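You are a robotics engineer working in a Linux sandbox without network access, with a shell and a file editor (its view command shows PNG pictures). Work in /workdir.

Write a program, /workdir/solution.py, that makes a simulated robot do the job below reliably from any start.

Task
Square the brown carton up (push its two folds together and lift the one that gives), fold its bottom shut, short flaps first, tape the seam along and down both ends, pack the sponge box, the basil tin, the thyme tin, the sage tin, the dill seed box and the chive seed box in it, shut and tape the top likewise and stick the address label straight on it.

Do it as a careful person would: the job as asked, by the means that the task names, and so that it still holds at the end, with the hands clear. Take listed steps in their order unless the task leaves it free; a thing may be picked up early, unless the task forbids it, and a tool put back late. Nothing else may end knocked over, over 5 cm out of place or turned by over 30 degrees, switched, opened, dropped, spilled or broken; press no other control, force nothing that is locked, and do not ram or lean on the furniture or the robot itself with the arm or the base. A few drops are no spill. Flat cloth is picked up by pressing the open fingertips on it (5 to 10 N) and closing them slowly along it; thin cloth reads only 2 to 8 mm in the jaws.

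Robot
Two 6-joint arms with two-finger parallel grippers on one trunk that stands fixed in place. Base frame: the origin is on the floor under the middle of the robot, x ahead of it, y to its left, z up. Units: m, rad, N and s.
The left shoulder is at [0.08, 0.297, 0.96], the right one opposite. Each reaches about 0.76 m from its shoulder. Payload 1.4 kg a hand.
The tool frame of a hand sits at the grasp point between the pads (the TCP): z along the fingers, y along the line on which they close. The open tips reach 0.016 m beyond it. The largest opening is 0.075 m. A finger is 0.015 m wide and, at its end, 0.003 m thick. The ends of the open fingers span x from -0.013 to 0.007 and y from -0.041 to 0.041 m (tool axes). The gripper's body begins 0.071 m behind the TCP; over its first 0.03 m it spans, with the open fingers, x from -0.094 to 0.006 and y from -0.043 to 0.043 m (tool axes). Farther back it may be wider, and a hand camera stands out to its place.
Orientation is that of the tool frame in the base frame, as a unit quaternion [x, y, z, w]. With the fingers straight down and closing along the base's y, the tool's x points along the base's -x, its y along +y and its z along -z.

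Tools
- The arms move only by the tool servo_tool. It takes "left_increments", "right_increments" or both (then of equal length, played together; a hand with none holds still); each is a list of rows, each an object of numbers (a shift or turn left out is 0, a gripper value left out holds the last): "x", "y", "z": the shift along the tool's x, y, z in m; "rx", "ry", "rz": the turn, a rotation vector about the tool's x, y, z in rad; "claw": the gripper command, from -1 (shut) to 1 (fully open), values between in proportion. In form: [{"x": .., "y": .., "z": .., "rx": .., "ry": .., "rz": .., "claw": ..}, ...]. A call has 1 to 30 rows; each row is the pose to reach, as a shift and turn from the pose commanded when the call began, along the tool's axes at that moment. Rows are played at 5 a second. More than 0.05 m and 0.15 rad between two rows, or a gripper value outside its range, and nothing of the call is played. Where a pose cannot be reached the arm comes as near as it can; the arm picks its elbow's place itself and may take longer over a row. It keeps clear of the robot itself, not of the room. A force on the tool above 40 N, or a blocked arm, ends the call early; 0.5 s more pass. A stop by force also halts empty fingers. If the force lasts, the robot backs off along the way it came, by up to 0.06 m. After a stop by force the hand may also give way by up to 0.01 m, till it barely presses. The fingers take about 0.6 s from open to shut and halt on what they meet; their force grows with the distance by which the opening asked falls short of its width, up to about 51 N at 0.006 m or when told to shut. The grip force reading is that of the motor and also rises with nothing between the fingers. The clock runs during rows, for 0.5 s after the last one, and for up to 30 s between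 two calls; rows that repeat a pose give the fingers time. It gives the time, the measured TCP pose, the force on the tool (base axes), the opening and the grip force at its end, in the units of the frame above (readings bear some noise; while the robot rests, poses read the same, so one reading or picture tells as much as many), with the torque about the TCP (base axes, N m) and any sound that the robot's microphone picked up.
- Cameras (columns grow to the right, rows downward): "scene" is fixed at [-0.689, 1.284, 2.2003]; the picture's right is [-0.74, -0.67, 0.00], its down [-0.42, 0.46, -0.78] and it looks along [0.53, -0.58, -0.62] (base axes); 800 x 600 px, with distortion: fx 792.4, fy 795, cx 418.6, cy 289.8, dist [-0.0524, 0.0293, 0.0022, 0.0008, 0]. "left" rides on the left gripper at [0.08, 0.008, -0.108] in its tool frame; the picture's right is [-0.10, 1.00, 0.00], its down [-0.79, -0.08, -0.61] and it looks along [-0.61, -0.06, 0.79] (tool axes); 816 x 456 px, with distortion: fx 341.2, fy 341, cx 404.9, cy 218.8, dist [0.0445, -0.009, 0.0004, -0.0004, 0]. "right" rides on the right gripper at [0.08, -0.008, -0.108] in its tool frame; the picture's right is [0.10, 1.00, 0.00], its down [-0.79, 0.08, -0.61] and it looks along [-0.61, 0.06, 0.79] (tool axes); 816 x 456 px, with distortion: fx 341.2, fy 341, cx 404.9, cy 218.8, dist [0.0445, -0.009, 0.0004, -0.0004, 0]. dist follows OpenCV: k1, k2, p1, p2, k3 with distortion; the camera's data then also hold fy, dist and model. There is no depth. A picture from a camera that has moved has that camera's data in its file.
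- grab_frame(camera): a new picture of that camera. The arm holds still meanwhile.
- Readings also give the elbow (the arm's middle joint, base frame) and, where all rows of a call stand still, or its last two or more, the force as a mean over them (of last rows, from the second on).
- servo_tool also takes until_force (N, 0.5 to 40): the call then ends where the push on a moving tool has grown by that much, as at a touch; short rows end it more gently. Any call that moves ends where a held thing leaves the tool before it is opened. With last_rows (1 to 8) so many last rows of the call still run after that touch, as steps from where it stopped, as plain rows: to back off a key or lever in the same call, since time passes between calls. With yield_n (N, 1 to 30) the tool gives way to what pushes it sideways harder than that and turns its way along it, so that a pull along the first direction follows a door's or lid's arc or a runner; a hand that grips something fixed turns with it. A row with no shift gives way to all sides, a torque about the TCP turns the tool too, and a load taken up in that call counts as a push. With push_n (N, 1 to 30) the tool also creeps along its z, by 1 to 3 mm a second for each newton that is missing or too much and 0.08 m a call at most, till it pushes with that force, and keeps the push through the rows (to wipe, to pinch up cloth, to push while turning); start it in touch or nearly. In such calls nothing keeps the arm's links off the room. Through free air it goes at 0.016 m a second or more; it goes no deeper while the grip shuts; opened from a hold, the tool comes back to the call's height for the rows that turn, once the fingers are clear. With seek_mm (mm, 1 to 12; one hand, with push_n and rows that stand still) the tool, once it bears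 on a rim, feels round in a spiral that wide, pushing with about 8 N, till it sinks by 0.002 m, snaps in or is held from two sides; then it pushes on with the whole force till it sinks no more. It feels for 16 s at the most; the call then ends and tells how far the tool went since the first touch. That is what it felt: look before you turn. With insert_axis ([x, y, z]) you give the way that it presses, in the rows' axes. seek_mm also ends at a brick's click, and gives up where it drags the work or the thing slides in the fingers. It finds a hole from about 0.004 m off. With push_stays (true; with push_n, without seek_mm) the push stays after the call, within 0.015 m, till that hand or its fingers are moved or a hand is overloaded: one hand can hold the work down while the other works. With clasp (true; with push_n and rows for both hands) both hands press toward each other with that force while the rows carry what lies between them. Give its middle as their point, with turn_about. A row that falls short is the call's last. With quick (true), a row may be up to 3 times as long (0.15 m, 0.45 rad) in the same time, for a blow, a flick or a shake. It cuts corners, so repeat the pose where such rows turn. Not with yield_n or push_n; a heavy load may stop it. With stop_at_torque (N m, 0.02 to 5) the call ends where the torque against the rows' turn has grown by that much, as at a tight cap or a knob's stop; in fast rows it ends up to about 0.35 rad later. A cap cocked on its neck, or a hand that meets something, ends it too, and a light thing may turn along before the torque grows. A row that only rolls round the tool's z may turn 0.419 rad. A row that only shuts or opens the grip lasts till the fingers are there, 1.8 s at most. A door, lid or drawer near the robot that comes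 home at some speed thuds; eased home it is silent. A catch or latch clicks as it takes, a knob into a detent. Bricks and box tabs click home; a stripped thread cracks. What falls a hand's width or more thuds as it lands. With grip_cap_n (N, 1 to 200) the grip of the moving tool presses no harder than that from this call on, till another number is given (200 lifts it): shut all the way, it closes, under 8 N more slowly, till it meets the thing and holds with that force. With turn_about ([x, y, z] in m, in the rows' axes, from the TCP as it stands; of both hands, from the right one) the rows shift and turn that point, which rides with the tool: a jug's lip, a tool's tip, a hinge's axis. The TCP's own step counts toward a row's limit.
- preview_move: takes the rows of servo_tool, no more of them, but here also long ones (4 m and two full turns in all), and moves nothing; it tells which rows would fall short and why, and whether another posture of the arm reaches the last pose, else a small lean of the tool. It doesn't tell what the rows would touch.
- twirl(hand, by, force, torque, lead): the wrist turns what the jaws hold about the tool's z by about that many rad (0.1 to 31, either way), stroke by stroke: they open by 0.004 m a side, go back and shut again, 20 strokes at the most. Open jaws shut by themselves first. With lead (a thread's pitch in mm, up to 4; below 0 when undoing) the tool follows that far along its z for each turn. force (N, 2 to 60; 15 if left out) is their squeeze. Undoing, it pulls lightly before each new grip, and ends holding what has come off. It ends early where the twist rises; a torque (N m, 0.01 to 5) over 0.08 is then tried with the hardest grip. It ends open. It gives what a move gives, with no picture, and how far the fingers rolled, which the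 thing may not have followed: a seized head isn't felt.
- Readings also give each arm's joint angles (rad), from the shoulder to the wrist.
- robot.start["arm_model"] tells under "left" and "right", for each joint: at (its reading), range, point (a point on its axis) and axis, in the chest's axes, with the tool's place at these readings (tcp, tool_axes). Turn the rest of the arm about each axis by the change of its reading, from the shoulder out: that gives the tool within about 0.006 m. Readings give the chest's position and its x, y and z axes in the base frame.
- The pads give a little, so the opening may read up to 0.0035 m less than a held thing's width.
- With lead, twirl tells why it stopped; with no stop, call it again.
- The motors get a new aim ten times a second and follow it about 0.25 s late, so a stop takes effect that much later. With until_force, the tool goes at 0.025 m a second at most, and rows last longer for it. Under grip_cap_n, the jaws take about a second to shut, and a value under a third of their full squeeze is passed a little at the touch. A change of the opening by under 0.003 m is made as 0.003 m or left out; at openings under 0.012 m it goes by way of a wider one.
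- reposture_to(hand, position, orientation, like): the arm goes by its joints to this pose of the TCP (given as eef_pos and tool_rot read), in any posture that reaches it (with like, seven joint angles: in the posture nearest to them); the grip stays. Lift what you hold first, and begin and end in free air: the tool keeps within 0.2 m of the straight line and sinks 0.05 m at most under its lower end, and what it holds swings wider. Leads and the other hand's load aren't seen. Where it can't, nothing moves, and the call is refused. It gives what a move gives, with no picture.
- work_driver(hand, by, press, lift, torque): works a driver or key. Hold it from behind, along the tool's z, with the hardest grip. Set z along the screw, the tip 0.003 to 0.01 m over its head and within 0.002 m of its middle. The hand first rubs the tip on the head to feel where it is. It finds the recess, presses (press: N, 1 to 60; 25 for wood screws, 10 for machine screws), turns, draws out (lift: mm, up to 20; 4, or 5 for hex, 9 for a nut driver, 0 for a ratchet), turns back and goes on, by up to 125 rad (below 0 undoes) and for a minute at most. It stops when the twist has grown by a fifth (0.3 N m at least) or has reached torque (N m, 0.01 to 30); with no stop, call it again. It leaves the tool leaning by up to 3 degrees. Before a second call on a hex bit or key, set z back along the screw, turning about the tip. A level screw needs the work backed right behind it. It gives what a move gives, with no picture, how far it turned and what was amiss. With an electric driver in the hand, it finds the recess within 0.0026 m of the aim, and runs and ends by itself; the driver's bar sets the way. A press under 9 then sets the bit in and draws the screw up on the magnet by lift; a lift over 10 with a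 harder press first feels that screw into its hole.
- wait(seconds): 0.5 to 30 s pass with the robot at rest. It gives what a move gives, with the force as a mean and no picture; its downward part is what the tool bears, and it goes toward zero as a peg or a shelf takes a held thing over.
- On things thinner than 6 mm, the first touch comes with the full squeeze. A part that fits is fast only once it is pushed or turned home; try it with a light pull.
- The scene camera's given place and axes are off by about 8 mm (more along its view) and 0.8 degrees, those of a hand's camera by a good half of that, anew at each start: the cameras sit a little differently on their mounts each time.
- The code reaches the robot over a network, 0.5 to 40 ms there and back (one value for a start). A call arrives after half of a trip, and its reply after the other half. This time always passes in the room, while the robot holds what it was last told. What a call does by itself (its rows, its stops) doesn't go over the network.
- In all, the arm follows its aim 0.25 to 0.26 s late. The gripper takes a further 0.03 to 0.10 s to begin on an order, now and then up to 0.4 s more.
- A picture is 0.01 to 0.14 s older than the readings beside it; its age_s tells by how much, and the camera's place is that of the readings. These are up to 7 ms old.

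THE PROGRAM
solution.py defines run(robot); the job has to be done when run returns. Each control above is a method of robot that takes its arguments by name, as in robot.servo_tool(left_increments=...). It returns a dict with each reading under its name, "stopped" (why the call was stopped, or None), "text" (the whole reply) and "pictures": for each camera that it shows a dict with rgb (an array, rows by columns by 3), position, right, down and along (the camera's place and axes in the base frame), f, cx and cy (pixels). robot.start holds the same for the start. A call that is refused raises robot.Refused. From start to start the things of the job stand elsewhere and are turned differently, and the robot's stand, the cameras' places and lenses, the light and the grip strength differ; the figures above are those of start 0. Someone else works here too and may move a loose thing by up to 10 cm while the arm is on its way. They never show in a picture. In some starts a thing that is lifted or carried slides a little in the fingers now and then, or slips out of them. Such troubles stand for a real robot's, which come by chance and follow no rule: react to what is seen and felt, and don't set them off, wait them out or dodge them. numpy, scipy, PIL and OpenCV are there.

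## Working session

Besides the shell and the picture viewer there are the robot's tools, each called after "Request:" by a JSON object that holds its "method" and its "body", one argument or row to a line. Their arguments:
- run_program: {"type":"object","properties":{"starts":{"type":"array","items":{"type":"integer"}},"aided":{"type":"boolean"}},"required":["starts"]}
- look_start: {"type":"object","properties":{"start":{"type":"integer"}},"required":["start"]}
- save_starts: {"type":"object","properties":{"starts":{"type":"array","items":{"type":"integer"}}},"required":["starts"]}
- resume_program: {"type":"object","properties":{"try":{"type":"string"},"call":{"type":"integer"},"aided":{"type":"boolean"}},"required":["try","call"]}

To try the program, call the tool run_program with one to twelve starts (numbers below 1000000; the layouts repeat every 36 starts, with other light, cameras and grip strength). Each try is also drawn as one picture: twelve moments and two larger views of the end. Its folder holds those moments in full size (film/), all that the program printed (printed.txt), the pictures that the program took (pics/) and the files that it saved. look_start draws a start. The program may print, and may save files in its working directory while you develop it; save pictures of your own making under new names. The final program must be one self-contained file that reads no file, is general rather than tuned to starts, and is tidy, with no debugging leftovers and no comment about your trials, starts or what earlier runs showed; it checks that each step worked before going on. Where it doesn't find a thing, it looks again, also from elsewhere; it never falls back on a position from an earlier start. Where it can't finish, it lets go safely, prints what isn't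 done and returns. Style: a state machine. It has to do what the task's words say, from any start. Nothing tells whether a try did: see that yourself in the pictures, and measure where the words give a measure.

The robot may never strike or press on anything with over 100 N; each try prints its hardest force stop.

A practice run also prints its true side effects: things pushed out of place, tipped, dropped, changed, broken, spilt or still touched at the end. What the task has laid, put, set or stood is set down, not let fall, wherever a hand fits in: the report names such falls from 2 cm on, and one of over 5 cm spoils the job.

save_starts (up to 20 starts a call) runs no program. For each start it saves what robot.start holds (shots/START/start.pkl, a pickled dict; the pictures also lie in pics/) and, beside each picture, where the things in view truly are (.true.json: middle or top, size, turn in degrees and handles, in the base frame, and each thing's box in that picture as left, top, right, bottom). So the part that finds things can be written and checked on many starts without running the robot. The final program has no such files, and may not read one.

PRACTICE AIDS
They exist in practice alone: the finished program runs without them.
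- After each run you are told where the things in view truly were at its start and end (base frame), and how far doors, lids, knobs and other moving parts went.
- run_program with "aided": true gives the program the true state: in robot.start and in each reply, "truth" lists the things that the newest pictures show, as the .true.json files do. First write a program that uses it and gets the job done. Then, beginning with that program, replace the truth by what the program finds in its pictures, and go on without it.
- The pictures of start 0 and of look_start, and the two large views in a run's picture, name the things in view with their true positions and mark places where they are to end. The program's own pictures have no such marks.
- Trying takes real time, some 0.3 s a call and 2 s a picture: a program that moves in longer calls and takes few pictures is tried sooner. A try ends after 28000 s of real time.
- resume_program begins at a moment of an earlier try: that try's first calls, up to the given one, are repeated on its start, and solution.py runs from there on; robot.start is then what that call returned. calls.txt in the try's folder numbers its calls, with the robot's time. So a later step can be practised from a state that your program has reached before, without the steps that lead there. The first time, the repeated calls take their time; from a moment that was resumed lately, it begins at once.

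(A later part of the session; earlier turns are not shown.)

```bash
cd /workdir && cat src/h_job.py
```

```text
# ------------------------------------------------------------------ the job

MOST_ATTEMPTS = 7


class State(Enum):
    SURVEY = 'find the things'
    OPEN = 'open the flat carton'
    SQUARE = 'square it up'
    STAND = 'stand it bottom up'
    FOLD_SHORT = 'fold the short flaps'
    FOLD_LONG = 'fold the long flaps'
    TAPE = 'tape the seam'
    CHECK_TAPE = 'see that the tape runs down both ends'
    TURN = 'turn the carton upright'
    PACK = 'pack the goods'
    RETURN_GUN = 'put the tape gun back'
    LABEL = 'stick the label on'
    DONE = 'done'


class Job:
    """Each state looks at the work and, unless it finds its step done, acts and comes round to look again."""

    def __init__(self, rig, bench, eyes):
        self.rig, self.bench, self.eyes = rig, bench, eyes
        self.state, self.attempt = State.SURVEY, 0
        self.hold = self.in_hand = None
        self.packed, self.strips, self.tape_lacking = [], Counter(), False
        self.squeeze, self.fold_height, self.spreads = 22, -0.0005, 0

    def carry_out(self):
        """Go from state to state until the job is done or a step has failed too often."""
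        visits = Counter()
        while self.state is not State.DONE:
            step = self.state, self.bench.carton and self.bench.carton.lie, len(self.packed)
            self.attempt = visits[step]
            visits[step] += 1
            if self.attempt > MOST_ATTEMPTS:
                return
            try:
                self.state = getattr(self, self.state.name.lower())()
            except Trouble as trouble:
                print(f'Trying to {self.state.value}: {trouble}.')
                if not self.recover(trouble):
                    return

    def recover(self, trouble):
        """Come clear after a step that failed, lay down what is still held, and look at what became of the carton."""
        rig = self.rig
        for _ in range(3):
            try:
                if isinstance(trouble, Slipped):
                    self.let_go()
                for hand in HANDS:
                    rig.back_off(hand)
                if self.hold is not None:
                    self.park_gun()
                if self.in_hand:
                    self.put_back()
                if self.bench.carton:
                    self.eyes.find_carton()
                return True
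            except Trouble as again:
                trouble = again
        return False

    def let_go(self):
        """What has slipped from a hand lies under it."""
        if self.hold is not None:
            self.release_gun(under(self.rig.at(RIGHT) @ inv(self.hold), GUN_HEIGHT))
        if self.in_hand:
            ware, grasp = self.in_hand
            self.release_ware(under(self.rig.at(LEFT) @ inv(grasp), self.bench.wares[ware.name][2, 3]))

    def leave(self):
        """Set down what is still held, and leave the tape gun in its place and the hands clear."""
        rig = self.rig
        for hand in HANDS:
            with contextlib.suppress(Trouble):
                if len(rig.loads[hand]):
                    rig.follow(hand, raised(rig.aim[hand], -0.25), speed=0.025, until_force=12)
        with contextlib.suppress(Trouble):
            self.let_go()
            if self.bench.gun is not None:
                self.return_gun()
        for hand in HANDS:
            with contextlib.suppress(Trouble):
                rig.travel(hand, REST[hand])

    def survey(self):
        self.eyes.survey(aside=15 * self.attempt * (-1) ** self.attempt)
        return State.OPEN

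    # ---- helpers

    def commands(self, frame, touches):
        return {hand: self.rig.poised(hand, frame @ T, frame[:3, :3] @ force) for hand, (T, force) in touches.items()}

    def work(self, frame, *touches, **options):
        self.rig.move(*(self.commands(frame, touch) for touch in touches), **options)

    def reach(self, frame, touches, **openings):
        """Bring the hands through free air to these touches, and make sure that the carton is still there."""
        for hand, T in self.commands(frame, touches).items():
            self.rig.travel(hand, T, openings.get(hand, 0.0))
        self.eyes.confirm_carton(touches)

    def room(self, hand, poses, ignore, enough=0.015):
        """How freely a hand can take these poses, up to what is enough."""
        joints = [inverse(hand, T) for T in poses]
        return min(min(enough, enough * margin / 0.15, self.rig.clearance(hand, q, 0.04, ignore)) for q, margin in joints)

    def parking(self):
        """The gun turned on its board so that the right hand can take it either way round."""
        def parked(back, turn):
            return self.bench.station @ pose((-back, 0.015, 0), Rz(rad(turn))) @ pose((-0.04, -0.012, 0))

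        def worth(way):
            rooms = [self.room(RIGHT, [parked(*way) @ hold], ('gun', 'board', 'table', 'carton'), 0.03)
                     for hold in (TAPING_HOLD, *CARRYING_HOLDS)]
            return min(rooms[0], max(rooms[1:])) - 0.03 * abs(way[0] - 0.12) - 1e-4 * abs(way[1] - 60)

        return parked(*max(grid((0.12, 0.105, 0.09, 0.075), (50, 60, 70, 80)), key=worth))

    def expect(self, **changes):
        self.bench.set_carton(replace(self.bench.carton, **changes))

    def attempting(self, **changes):
        """The carton is about to be changed so, unless the step fails."""
        self.bench.set_carton(replace(self.bench.carton, **changes), self.bench.carton)

    def site(self, carton, yaws, touches, held=(), beyond=0.0):
        """The best place for a carton, turned by one of the yaws, for these touches, with the gun held so and room beyond it."""
        rig, yaws = self.rig, rad(yaws)
        height = 0 if carton.lie is Lie.TUBE else carton.crease[2, 3] - TABLE
        low, high = carton.bounds[0], carton.bounds[1] + X * beyond
        outline = balls(np.unique(np.r_[grid(np.linspace(low[0], high[0], 7), (low[1], high[1]), (0.004, high[2])),
                                        grid((low[0], high[0]), np.linspace(low[1], high[1], 9), (0.004, high[2]))], axis=0))
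        poses = [(hand, raised(T, height), NO_LOAD, len(touch) > 1 and hand == [*touch][-1])
                 for touch in touches for hand, (T, _) in touch.items()]
        poses += [(RIGHT, raised(G, height) @ TAPING_HOLD, carried(inv(TAPING_HOLD), GUN_SHAPE), True) for G in held]
        things = rig.around(('carton', 'table'))
        others = rig.around(('carton', 'table', 'gun')) if held else things
        things = things + list(gun_boxes(self.parking).values())

        def worth(place):
            ring = carried(place, outline)
            rooms = [rig.gaps(ring, things).min(), self.bench.on_the_table(ring) + 0.05]
            if min(rooms) < 0.002:
                return min(rooms) - 1
            arms = {}
            for hand, T, load, paired in poses:
                q, margin = inverse(hand, place @ T)
                if margin < -0.4:
                    return margin
                arms[hand] = rig.shape(hand, q, 0.0)
                rooms += [0.1 * margin, rig.gaps(np.r_[arms[hand], carried(place @ T, load)], others).min()]
                if paired:
                    rooms.append(between(arms[LEFT], arms[RIGHT]) - 0.008 * (not held))
            rooms = np.minimum(rooms, 0.02)
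            return rooms.min() + rooms.mean() - 0.01 * norm(apart(place, carton.place) * vec(1, 0.1))

        if min(yaws) - 0.1 < yaw_of(carton.place) < max(yaws) + 0.1:
            staying = worth(carton.place) + 0.008
        else:
            staying = -np.inf
        if staying > 0.04:
            return carton.place
        places = grid(np.arange(0.32, 0.58, 0.03), np.arange(-0.18, 0.23, 0.03), yaws)
        x, y, yaw = max(places, key=lambda place: worth(standing_at(*place)))
        best = max((standing_at(x + dx, y + dy, yaw) for dx, dy in grid(*[(-0.012, 0, 0.012)] * 2)), key=worth)
        return carton.place if staying >= worth(best) else best

    def shove(self, goal):
        """Slide the standing carton between the fingertips to another place; false if it is there already."""
        carton = self.bench.carton
        if goal is carton.place:
            return False
        start, end = carton.crease, replace(carton, place=goal).crease
        self.reach(start, at_ends(0.025, height=0.005))
        self.work(start, at_ends(force=3), speed=0.04, dwell=1)
        self.attempting(place=goal)
        self.rig.move(*(self.commands(blend(start, end, t), at_ends(force=3)) for t in np.linspace(0, 1, 7)[1:]),
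                      speed=0.05, turn=0.25, dwell=2)
        self.work(end, at_ends(0.025, height=0.005), speed=0.05)
        return True

    def settle(self, yaws, touches, **needs):
        """Bring the standing carton to where these touches can be made; gives the frame of its upper crease."""
        for _ in range(3):
            goal = self.site(self.bench.carton, yaws, touches, **needs)
            if not self.shove(goal) or all(vec(*apart(self.eyes.find_carton().place, goal)) < (0.02, rad(8))):
                break
        return self.bench.carton.crease

    def come_over(self, hand, place, grasp_at, find, heights, opening):
        """Bring a hand down over a thing by steps, following it if it is moved; gives the thing's place and the grasp."""
        for _ in range(5):
            grasp = grasp_at(place)
            for height in heights:
                hover = raised(place @ grasp, height)
                if height == heights[0]:
                    self.rig.travel(hand, hover, opening, dwell=1)
                else:
                    self.rig.follow(hand, hover, speed=0.06, dwell=1)
                place = find()
                if any(vec(*apart(self.rig.aim[hand], raised(place @ grasp, height))) > (0.015, 0.2)):
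                    break
            else:
                return place, grasp
        raise Trouble('the hand did not come over what it is to take')

    # ---- squaring and standing up

    def open(self):
        tube = self.eyes.find_carton()
        if tube.opening > rad(15):
            return State.SQUARE
        goal = self.site(tube, (-10, 0, 10), SQUARING)
        if any(vec(*apart(goal, tube.place)) > (0.015, rad(12))):
            self.drag(goal)
        self.break_open(self.bench.carton.place)
        return State.OPEN

    def drag(self, goal):
        start = self.bench.carton.place
        self.reach(start, on_flat(0.05))
        self.work(start, on_flat(0.006), on_flat(0, 5), speed=0.06, dwell=2)
        self.attempting(place=goal)
        self.rig.move(*(self.commands(blend(start, goal, t), on_flat(0, 5)) for t in (0.33, 0.67, 1)),
                      speed=0.04, turn=0.2, dwell=2)
        self.work(goal, on_flat(0.05))
        self.eyes.find_carton()

    def feel_table(self, C, hands):
        """How much higher than reckoned each of these hands finds the table, beside the flat carton's folds."""
        touches = {hand: at_folds(0, gap=0.012)[hand][0] for hand in hands}
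        self.work(C, {hand: (raised(T, -apply(T, FINGERTIP)[2] - 0.003), -3 * Z) for hand, T in touches.items()}, speed=0.04, dwell=2)
        return Counter({hand: self.rig.tip(hand)[2] - TABLE - 0.0007 for hand in hands})

    def break_open(self, C):
        """Push the folds together and lift the one that gives, till the creases take a set."""
        rig, squeeze = self.rig, self.squeeze
        self.reach(C, at_folds(0, gap=0.012, height=0.05))
        table = self.feel_table(C, HANDS)
        table[RIGHT] += self.fold_height

        def folds(angle, *how, **where):
            return lifted(at_folds(rad(angle), *how, **where), table)

        self.work(C, folds(0, gap=0.012, height=0.002), folds(0, gap=0.002, height=0.001), speed=0.04, dwell=1)
        self.work(C, folds(0, gap=-0.003, height=0.0005), folds(0, 3, -0.003), folds(0, 5), speed=0.025, dwell=1)
        table[RIGHT] += 0.8 * (apply(C @ folds(0)[RIGHT][0], FINGERTIP) - rig.tip(RIGHT))[2]
        self.work(C, folds(0, 5), folds(0, 8), speed=0.025, dwell=1)
        self.work(C, folds(2.5, 12), folds(3.5, 15), folds(6, squeeze - 3), speed=0.03, dwell=3)
        if norm(rig.tip(LEFT) - rig.tip(RIGHT)) < 0.335:
            self.work(C, folds(6, 11), folds(3, 6), folds(0), at_folds(0, gap=0.012, height=0.02), speed=0.04)
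            self.fold_height -= 0.001
            raise Trouble('a finger slipped over a fold')
        self.attempting(opening=rad(28))
        self.squeeze, self.fold_height = min(squeeze + 3, 28), self.fold_height + 0.0005
        self.work(C, folds(11, squeeze), folds(18, squeeze), folds(26, squeeze - 3), folds(36, squeeze - 7), folds(46, 12), speed=0.04)
        rig.wait(5)
        self.work(C, folds(36, 8), folds(24, 5), folds(12, 2), folds(12, gap=0.02, height=0.01), speed=0.04)

    def square(self):
        """Push the tube upright, where there is room for it, and lay it over the other way so that it springs back to square."""
        tube = self.bench.carton
        C, start = tube.place, deg(tube.opening)
        if not 15 < start < 72:
            return State.OPEN if start <= 15 else State.STAND
        goal = self.site(replace(tube, place=C @ pose(-0.12 * Y), opening=rad(150)), (-10, 0, 10), SQUARED)
        self.reach(C, caging(tube.opening, gap=0.014, height=0.04), right=CAGE)
        table = self.feel_table(C, [LEFT])

        def folds(angle, *how, **where):
            return lifted(caging(rad(angle), *how, **where), table)

        self.work(C, folds(start, gap=0.012, height=0.003), folds(start, gap=-0.002, height=0.001), folds(start, 5), speed=0.03, dwell=1)
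        self.bench.set_carton(replace(tube, place=goal, opening=rad(85)), replace(tube, place=goal, opening=rad(45)), tube)
        easing = ((22, 17, 0), (33, 14, 0), (45, 11, 0), (55, 9, 0.15), (65, 7, 0.4), (78, 5.5, 1))
        self.rig.move(*(self.commands(blend(C, goal, part), folds(angle, force, height=0.0015 * (part > 0)))
                        for angle, force, part in easing if angle > start), speed=0.04, turn=0.3, dwell=2)
        self.lay_over(goal @ pose(Y * np.clip(apply(inv(goal), self.rig.tip(LEFT))[1] - 0.112, -0.01, 0.02)), table)
        self.eyes.find_carton()
        return State.SQUARE

    def lay_over(self, C, table):
        """The left hand keeps the tube from sliding as long as there is room for it; then the right one presses the tube down."""
        def over(angle, inward=0.0, down=0.0, **where):
            return over_fold(rad(angle), vec(0, inward, -down), **where)

        def stop(angle, force=0.0, gap=0.0, height=0.001):
            return lifted({LEFT: at_folds(rad(angle), force, gap, height)[LEFT]}, table)

        self.work(C, over(90, 4, 5) | stop(90, 3), over(102, 3, 9) | stop(102, 2), over(113, 2, 12) | stop(113), speed=0.04, dwell=2)
        self.work(C, stop(113, 0, 0.05, 0.03), stop(113, 0, 0.14, 0.11), stop(0, 0, 0.24, 0.2))
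        self.work(C, over(122, 0, 12), over(131, 0, 10), over(139, 0, 8), speed=0.04, dwell=10)
< truncated lines 301-372 >
...ush * X, gap=0.002 * (angle == 90))}

        clear = on_long_flap(other, 0, max(stop, 0.01), gap=0.022)
        self.reach(B, {other: clear, hand: on_long_flap(hand, 0, 0.061, gap=0.022)})
        self.work(B, {other: on_long_flap(other, 0, stop, gap=0.015)})
        self.work(B, *map(folding, (0, 6, 12, 20, 30, 45, 60, 75, 88, 90)), speed=0.03)
        self.rig.wait(7)
        self.work(B, *({hand: folding(angle, False)[hand]} for angle in (80, 65, 50, 35, 20)),
                  {other: clear, hand: on_long_flap(hand, rad(15), 0.075, gap=0.02)}, speed=0.06)
        flaps[0 if near else 2] = SPRUNG[0]
        self.expect(flaps=flaps)
        self.eyes.find_carton()
        return State.FOLD_LONG

    # ---- taping

    def take_gun(self, hold):
        rig = self.rig
        G, _ = self.come_over(RIGHT, self.bench.gun, lambda place: hold, self.eyes.find_gun, (0.07, 0.045), 0.05)
        rig.follow(RIGHT, raised(G @ hold, 0.04), G @ hold, speed=0.05, dwell=1)
        rig.grip(RIGHT, 0)
        if abs(rig.width(RIGHT) - HANDLE_WIDTH) > 0.005:
            rig.grip(RIGHT, 0.05)
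            raise Trouble('the hand missed the tape gun')
        self.hold, rig.loads[RIGHT] = hold, carried(inv(hold), GUN_SHAPE)
        self.bench.set_gun(None)
        return G

    def put_gun(self, G):
        """Lower the gun till it stands, which is sooner if it has slid in the fingers."""
        with contextlib.suppress(Trouble):
            self.rig.follow(RIGHT, bearing(raised(G, 0.003), self.hold), G @ self.hold, speed=0.025, dwell=1, until_force=18)
        self.release_gun(G)

    def release_gun(self, G):
        self.hold, self.rig.loads[RIGHT] = None, NO_LOAD
        self.bench.set_gun(G)
        self.rig.grip(RIGHT, 0.05)
        self.rig.follow(RIGHT, raised(self.rig.aim[RIGHT], 0.07))
        self.eyes.find_gun()

    def park_gun(self):
        self.rig.travel(RIGHT, bearing(raised(self.parking, 0.05), self.hold), speed=0.15)
        self.put_gun(self.parking)

    def move_gun(self, goal):
        """Carry the gun low over its board to another place on it."""
        way = [raised(blend(self.bench.gun, goal, t), height) for t in (0, 0.5, 1) for height in (0, 0.04)]
        start = self.take_gun(max(CARRYING_HOLDS, key=lambda hold: self.room(RIGHT, [G @ hold for G in way], ('gun', 'board'))))
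        self.rig.follow(RIGHT, *(bearing(raised(blend(start, goal, t), 0.03), self.hold) for t in np.linspace(0, 1, 5)), speed=0.07)
        self.put_gun(goal)

    def tape(self):
        rig, bench = self.rig, self.bench
        if bench.carton.shut and not self.tape_lacking:
            return State.CHECK_TAPE
        if any(vec(*apart(bench.gun, self.parking)) > (0.04, rad(20))):
            self.move_gun(self.parking)
        B = self.settle((48, 56, 64), [astride(), on_corner()], held=TAPING)
        G = self.take_gun(TAPING_HOLD)
        rig.follow(RIGHT, bearing(raised(G, 0.06), self.hold), speed=0.08)
        rig.travel(RIGHT, bearing(B @ on_seam(-0.16, 0.03), self.hold), speed=0.15)
        self.reach(B, astride(0.09), left=0.055)
        self.hold = self.eyes.find_hold(self.hold, trusting=self.attempt > 1)
        rig.loads[RIGHT] = carried(inv(self.hold), GUN_SHAPE)
        self.strips[bench.carton.lie] += 1
        self.tape_lacking = False
        self.lay_tape(B)
        rig.travel(LEFT, REST[LEFT])
        self.park_gun()
        self.eyes.find_carton()
        return State.CHECK_TAPE

    def check_tape(self):
        lie = self.bench.carton.lie
        if not self.bench.carton.shut:
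            return State.FOLD_LONG
        if lie is Lie.BOTTOM_UP:
            self.settle(TURNING_YAWS, TURNING, beyond=0.05)
        else:
            self.settle(LABELLING_YAWS, LABELLING)
        if self.eyes.sees_bare_end():
            self.tape_lacking = self.strips[lie] < 2
            if self.tape_lacking:
                return State.TAPE
            print('The tape may not run down both ends.')
        return State.TURN if lie is Lie.BOTTOM_UP else State.RETURN_GUN

    def lay_tape(self, B):
        """Roll the tape up one short wall, along the seam and down the other, then cut it."""
        rig, lead = self.rig, np.zeros(3)

        def gun(along, height, lean=0, push=NO_FORCE):
            command = bearing(B @ on_seam(along, height, lean), self.hold, B[:3, :3] @ push)
            return {RIGHT: shifted(command, B[:3, :3] @ (lead * (push == 0)))}

        def roll(along, height, lean=0, push=NO_FORCE, speed=0.04, within=0.004):
            """The tape holds the soft arm back, so the command leads by as much as the roller is seen to lag."""
            for _ in range(4):
                rig.move(gun(along, height, lean, push), speed=speed, turn=0.3, dwell=1)
                miss = vec(0, along, height + 0.003) - apply(inv(B) @ rig.at(RIGHT) @ inv(self.hold), ROLLER)
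                if push.any():
                    miss *= (push == 0) * (0, 1, 1)
                if norm(miss) < within:
                    return
                lead[:] = np.clip(lead + 0.8 * miss, -0.025, 0.025)

        def left(touch):
            return self.commands(B, touch)

        roll(-0.16, -0.055, speed=0.08)
        self.work(B, astride(0.06), astride(0.01), astride(force=-20 * Z), speed=0.05, dwell=2)
        self.expect(flaps=rad([90] * 4))
        rig.move(gun(-0.14, -0.06), gun(-0.125, -0.06, 0, 6.5 * Y) | left(astride(force=-20 * Z - 4 * Y)), speed=0.04, dwell=2)
        roll(-0.125, -0.012, 0, 6.5 * Y, speed=0.03)
        rig.move(gun(-0.128, -0.006) | left(astride(force=-20 * Z)), speed=0.04)
        roll(-0.128, 0.017)
        roll(-0.104, 0.017)
        lead[2] = 0
        rig.move(gun(-0.102, 0.0115, 0, -7 * Z), speed=0.04, dwell=1)
        roll(-0.055, 0.0115, 0, -7 * Z, speed=0.03, within=0.01)
        self.work(B, astride(0.06), speed=0.06)
        rig.travel(LEFT, left(on_corner(0.025))[LEFT], 0)
        self.work(B, on_corner(force=2), on_corner(force=20), speed=0.06, dwell=2)
        rig.move(gun(0.03, 0.0115, 26, -7 * Z), speed=0.05, turn=0.3)
        roll(0.105, 0.0115, 52, -7 * Z, speed=0.05)
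        rig.move(gun(0.11, 0.014, 52), speed=0.04)
        roll(0.135, 0.013, 52)
        rig.move(gun(0.148, -0.005, 52), gun(0.148, -0.018, 52), speed=0.04, dwell=1)
        roll(0.134, -0.02, 52, within=0.003)
        lead[1] = 0
        for height in -0.021, -0.06:
            rig.move(gun(0.125, height, 52, -5.5 * Y), speed=0.03, dwell=2)
        for lean in (40, 33):
            rig.move(gun(0.125, -0.06, lean, -5.5 * Y), speed=0.04, turn=0.25, dwell=2)
        lead[:] = 0
        rig.move(gun(0.135, -0.06, 36), gun(0.155, -0.04, 40), speed=0.05)
        self.work(B, on_corner(force=2), speed=0.05, dwell=1)
        rig.move(gun(0.15, 0.035, 45) | left(on_corner(0.04)), gun(0.03, 0.045, 26), gun(-0.08, 0.05), speed=0.09)

    def return_gun(self):
        distance, angle = apart(self.bench.gun, self.bench.station)
        if distance < 0.02 and angle < rad(12):
            return State.LABEL
        self.move_gun(self.bench.station)
        return State.RETURN_GUN

    # ---- turning over and packing

    def turn(self):
        carton = self.bench.carton
        if carton.lie is Lie.UPRIGHT:
            return State.PACK
        if carton.lie is Lie.BOTTOM_UP:
            self.settle(TURNING_YAWS, TURNING, beyond=0.05)
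            self.swing(FIRST_QUARTER, Lie.ON_SIDE)
        else:
            self.swing(SECOND_QUARTER, Lie.UPRIGHT)
        return State.TURN

    def swing(self, way, lie):
        """Lift the carton on an off-centre axle, so that it swings, and roll it on to a quarter turn."""
        carton, (start, top, *roll) = self.bench.carton, np.array(way)
        C = carton.place
        self.reach(C, on_axle(*start, gap=0.02))
        self.attempting(place=C @ pose(X * roll[-1][0]), lie=lie, flaps=np.zeros(4))
        self.work(C, on_axle(*start, force=8), speed=0.05, dwell=1)
        self.work(C, *(on_axle(*start + (top - start) * t, force=8) for t in (0.35, 0.7, 1)), speed=0.04, turn=0.3, dwell=2)
        self.work(C, *(on_axle(*stop, force=8) for stop in roll), speed=0.04, dwell=2)
        self.work(C, on_axle(*roll[-1], gap=0.02), speed=0.05)
        self.eyes.find_carton()

    def pack(self):
        waiting = [ware for ware in WARES if ware not in self.packed]
        if not waiting:
            return State.FOLD_SHORT
        if not self.packed and self.bench.carton.flaps[::2].max() > rad(9):
            self.spread(self.settle(FOLDING_YAWS, FOLDING))
        if not self.packed or self.attempt:
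            self.settle((-35, -20, -5), PACKING)
            self.rig.travel(RIGHT, REST[RIGHT])
            self.eyes.find_wares(waiting)
        self.pick(waiting[0])
        self.stow(*self.in_hand)
        self.eyes.find_carton()
        return State.PACK

    def pick(self, ware):
        """Take a ware by its top with the left hand."""
        rig, opening, ideal = self.rig, min(JAW, ware.size[1] + 0.022), packing_lean(ware.along)

        def grasp_at(place):
            def worth(way):
                q, margin = inverse(LEFT, place @ pose(R=Rz(way[0])) @ on_ware(ware, way[1]))
                room = rig.clearance(LEFT, q, opening, ('table', 'tray', ware.name))
                ease = 3 * min(margin, 0.15) + 0.2 * min(q[2], 1) - 0.02 * abs(q[5])
                return ease + 40 * min(room, 0.012) - 0.3 * abs(way[1] - ideal)

            turn, lean = max(grid(rad(np.arange(0, 360, 45 if ware.round else 180)), ideal + rad((-25, -15, -8, 0, 8))), key=worth)
            return pose(R=Rz(turn)) @ on_ware(ware, lean)

        place, grasp = self.come_over(LEFT, self.bench.wares[ware.name], grasp_at, lambda: self.eyes.find_ware(ware), (0.06, 0.03), opening)
        T = place @ grasp
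        rig.follow(LEFT, raised(T, 0.027), T, speed=0.05, dwell=1)
        rig.grip(LEFT, 0, force=15)
        if abs(rig.width(LEFT) - ware.size[1]) > 0.005:
            rig.grip(LEFT, opening)
            raise Trouble(f'the hand missed the {ware.name}')
        self.in_hand, rig.loads[LEFT] = (ware, grasp), balls(inv(grasp)[:3, 3], ware.size[2] / 2 + 0.005)
        self.bench.forget(ware.name)
        rig.follow(LEFT, raised(T, 0.06))

    def put_back(self):
        ware, grasp = self.in_hand
        place = self.bench.wares[ware.name]
        self.rig.travel(LEFT, raised(place @ grasp, 0.06))
        self.rig.follow(LEFT, raised(place @ grasp, 0.002), speed=0.05, dwell=1)
        self.release_ware(place)

    def release_ware(self, place):
        ware, self.in_hand, self.rig.loads[LEFT] = self.in_hand[0], None, NO_LOAD
        self.bench.set_ware(ware, place)
        self.rig.grip(LEFT, min(JAW, ware.size[1] + 0.015))
        self.rig.follow(LEFT, raised(self.rig.aim[LEFT], 0.05))

    def stow(self, ware, grasp):
        rig, floor, lean = self.rig, raised(self.bench.carton.place, 0.008), np.arctan2(grasp[2, 0], -grasp[2, 2])
        boxes, held = shaft(floor) + rig.around(('carton', 'table')), inv(on_ware(ware, lean))

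        def fitted(across, along, height, room, hold):
            T = floor @ in_carton(ware, lean, across, along, height)
            T = rig.eased(LEFT, T, held[:3, 3], boxes, ware.size[1] + 0.006, room, hold)
            thing = inv(floor) @ T @ held
            return raised(T, height + abs(thing[2, :3]) @ ware.size / 2 - thing[2, 3])

        over = 0.006 + max(other.base + other.size[2] for other in self.packed or [ware])
        way = [fitted(0, 0.023, height, 0.012, 0.3) for height in (0.19, 0.14, 0.11, over + 0.015)]
        down = [fitted(ware.across, ware.along, over, 0.005, 1), fitted(ware.across, ware.along, ware.base + 0.003, 0.005, 2)]
        rig.travel(LEFT, way[0])
        try:
            rig.follow(LEFT, *way[1:], speed=0.08)
            rig.follow(LEFT, *down, speed=0.04, dwell=1)
            self.count_packed()
            rig.grip(LEFT, ware.size[1] + 0.008)
            rig.follow(LEFT, raised(down[-1], max(0.03, over - ware.base)), way[-1], speed=0.05)
            if ware is WARES[0]:
                rig.grip(LEFT, 0)
                rig.follow(LEFT, *(rig.eased(LEFT, floor @ T, FINGERTIP, boxes, 0.0, 0.005, 2) for T in MAKING_ROOM), speed=0.04)
        except Slipped:
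            self.count_packed()
        finally:
            rig.follow(LEFT, *(T for T in way[2:0:-1] if T[2, 3] > rig.aim[LEFT][2, 3]), way[0])

    def count_packed(self):
        self.packed.append(self.in_hand[0])
        self.in_hand, self.rig.loads[LEFT] = None, NO_LOAD

    # ---- labelling

    def label(self):
        rig = self.rig
        if self.eyes.sees_label_on_carton():
            return State.DONE
        self.settle(LABELLING_YAWS, LABELLING)
        L = self.eyes.find_label()
        rig.travel(RIGHT, L @ on_label(-0.03, 0.06), 0.024)
        rig.follow(RIGHT, L @ on_label(-0.03, 0.004), L @ on_label(), speed=0.04, dwell=1)
        rig.follow(RIGHT, L @ on_label(0.003, 0.009), speed=0.02, dwell=2, opening={RIGHT: 0.01})
        rig.follow(RIGHT, L @ on_label(0.005, 0.012), speed=0.02, dwell=1)
        rig.grip(RIGHT, 0, force=20)
        rig.follow(RIGHT, L @ on_label(0.008, 0.035), L @ on_label(0.02, 0.07), L @ on_label(0.02, 0.15), speed=0.04)
        self.lay_label()
        self.eyes.find_carton()
        return State.LABEL

    def lay_label(self):
        """Set the hanging end down, lay the rest after it, and hold it down while the jaws let go."""
        rig = self.rig
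        with contextlib.suppress(Trouble):
            self.reach(self.bench.carton.crease, smoothing(0.13, 0.06))
        B = self.bench.carton.crease
        rig.follow(RIGHT, B @ unrolling(52, 0.065), speed=0.1)
        rig.follow(RIGHT, B @ unrolling(52, 0.035), speed=0.06, dwell=3)
        B = B @ self.eyes.find_hanging_label(B)
        rig.follow(RIGHT, B @ unrolling(52, 0.02), *(B @ unrolling(slope) for slope in (52, 42, 30, 20, 10, 2)), speed=0.035, dwell=1)
        self.dab(B, np.linspace(0.048, -0.005, 5))
        rig.follow(RIGHT, B @ unrolling(2, 0.004), opening={RIGHT: 0.01}, dwell=3)
        rig.follow(RIGHT, B @ pose(-0.04 * Y) @ unrolling(2, 0.004), speed=0.03)
        rig.follow(RIGHT, B @ pose(-0.1 * Y) @ unrolling(2, 0.04))
        self.dab(B, np.linspace(-0.005, -0.05, 5))
        self.work(B, smoothing(-0.05, 0.05), speed=0.06)

    def dab(self, B, places):
        """Press the label down at these places along it; a stroke would drag the carton."""
        for before, along in zip(np.r_[places[0], places], places):
            self.work(B, smoothing(before, 0.008), smoothing(along, 0.008), smoothing(along, force=3.5), speed=0.06, dwell=2)


def run(robot):
    rig = Rig(robot)
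    bench = Bench(rig)
    job = Job(rig, bench, Eyes(rig, bench))
    job.carry_out()
    job.leave()
    if job.state is not State.DONE:
        left_out = ', '.join(ware.name for ware in WARES if ware not in job.packed) or 'nothing'
        print(f'Not done: {job.state.value}, and all that follows it. Not packed: {left_out}.')
```

```bash
cd /workdir && sed -n 296,376p src/h_job.py
```

```text
            return lifted({LEFT: at_folds(rad(angle), force, gap, height)[LEFT]}, table)

        self.work(C, over(90, 4, 5) | stop(90, 3), over(102, 3, 9) | stop(102, 2), over(113, 2, 12) | stop(113), speed=0.04, dwell=2)
        self.work(C, stop(113, 0, 0.05, 0.03), stop(113, 0, 0.14, 0.11), stop(0, 0, 0.24, 0.2))
        self.work(C, over(122, 0, 12), over(131, 0, 10), over(139, 0, 8), speed=0.04, dwell=10)
        self.work(C, *(over(angle, gap=0.003) for angle in (130, 118, 105, 90)), over(88, gap=0.02, height=0.04), speed=0.05)

    def stand(self):
        rig, carton = self.rig, self.bench.carton
        if carton.lie is Lie.BOTTOM_UP:
            return State.FOLD_SHORT
        lying = carton.place @ pose(-Y * 0.076 * np.cos(carton.opening))
        goal = self.site(replace(carton, lie=Lie.BOTTOM_UP), FOLDING_YAWS, FOLDING)

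        def worth(way):
            reach, tip, pinch, turn = flipping(*way, lying, goal)
            return self.room(way[0], reach + tip + turn, ('carton',)) - 0.01 * way[1]

        hand, slant = max(itertools.product(HANDS, rad((30, 45, 60))), key=worth)
        reach, tip, pinch, turn = flipping(hand, slant, lying, goal)
        rig.travel(OTHER[hand], REST[OTHER[hand]])
        rig.travel(hand, reach[0], 0.04)
        self.eyes.confirm_carton([hand])
        self.attempting(place=goal, lie=Lie.BOTTOM_UP)
        try:
            rig.follow(hand, reach[1], *tip, speed=0.05)
            rig.follow(hand, pinch, speed=0.03, opening={hand: 0}, dwell=3, grip_cap_n=200)
            rig.follow(hand, *turn, speed=0.08, dwell=1)
            rig.follow(hand, raised(turn[-1], -0.028), speed=0.03, dwell=1)
        finally:
            rig.grip(hand, 0.04)
            rig.follow(hand, rig.aim[hand] @ pose(-Z * 0.05))
        self.eyes.find_carton()
        return State.STAND

    # ---- folding

    def spread(self, B):
        """Bend the long flaps out a little: leaning in, they would bar the way of the short ones."""
        self.reach(B, spreading(-0.018, 0.04))
        self.work(B, spreading(-0.018), speed=0.05)
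        self.work(B, spreading(0), spreading(min(0.009 + 0.002 * self.spreads, 0.015), force=3.5), speed=0.02, dwell=10)
        self.work(B, spreading(-0.015), spreading(-0.015, 0.04), speed=0.04)
        self.spreads += 1
        self.eyes.find_carton()

    def fold_short(self):
        flaps = self.bench.carton.flaps
        if flaps[1::2].min() > rad(78):
            return State.FOLD_LONG
        B = self.settle(FOLDING_YAWS, FOLDING)
        if flaps[::2].max() > rad(3) or self.bench.carton.lie is Lie.UPRIGHT or self.attempt:
            self.spread(B)
            B = self.settle(FOLDING_YAWS, FOLDING)
        self.reach(B, on_short_flaps(0, gap=0.025))
        self.work(B, *(on_short_flaps(a, 4) for a in rad(np.linspace(0, 160, 17))), speed=0.06)
        self.rig.wait(8)
        self.work(B, *(on_short_flaps(a) for a in rad(np.linspace(160, 60, 11))), on_short_flaps(rad(60), gap=0.03), speed=0.06)
        self.expect(flaps=rad((0, 86, 0, 86)))
        self.eyes.find_carton()
        return State.FOLD_SHORT

    def fold_long(self):
        """Fold one long flap down, the near one first, while the other hand keeps the carton from sliding."""
        flaps = self.bench.carton.flaps.copy()
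        far, near = flaps[::2] > rad(40)
        if far and near:
            return State.TAPE
        B = self.settle(FOLDING_YAWS, FOLDING)
        hand, other = HANDS if near else HANDS[::-1]
        stop = -0.015 if far or near else 0.035

        def folding(angle, pressed=True):
            radius = 0.061 - angle / 9000
            push = 4.4 * min(1, angle / 12) * vec(np.cos(rad(angle)), 0, -np.sin(rad(angle)) - 0.3) * pressed
            return {hand: on_long_flap(hand, rad(angle), radius, -8 * Z if angle == 90 and pressed else push),
                    other: on_long_flap(other, rad(1.6 * push[0]) * (stop > 0), stop, push * X, gap=0.002 * (angle == 90))}

        clear = on_long_flap(other, 0, max(stop, 0.01), gap=0.022)
        self.reach(B, {other: clear, hand: on_long_flap(hand, 0, 0.061, gap=0.022)})
        self.work(B, {other: on_long_flap(other, 0, stop, gap=0.015)})
```

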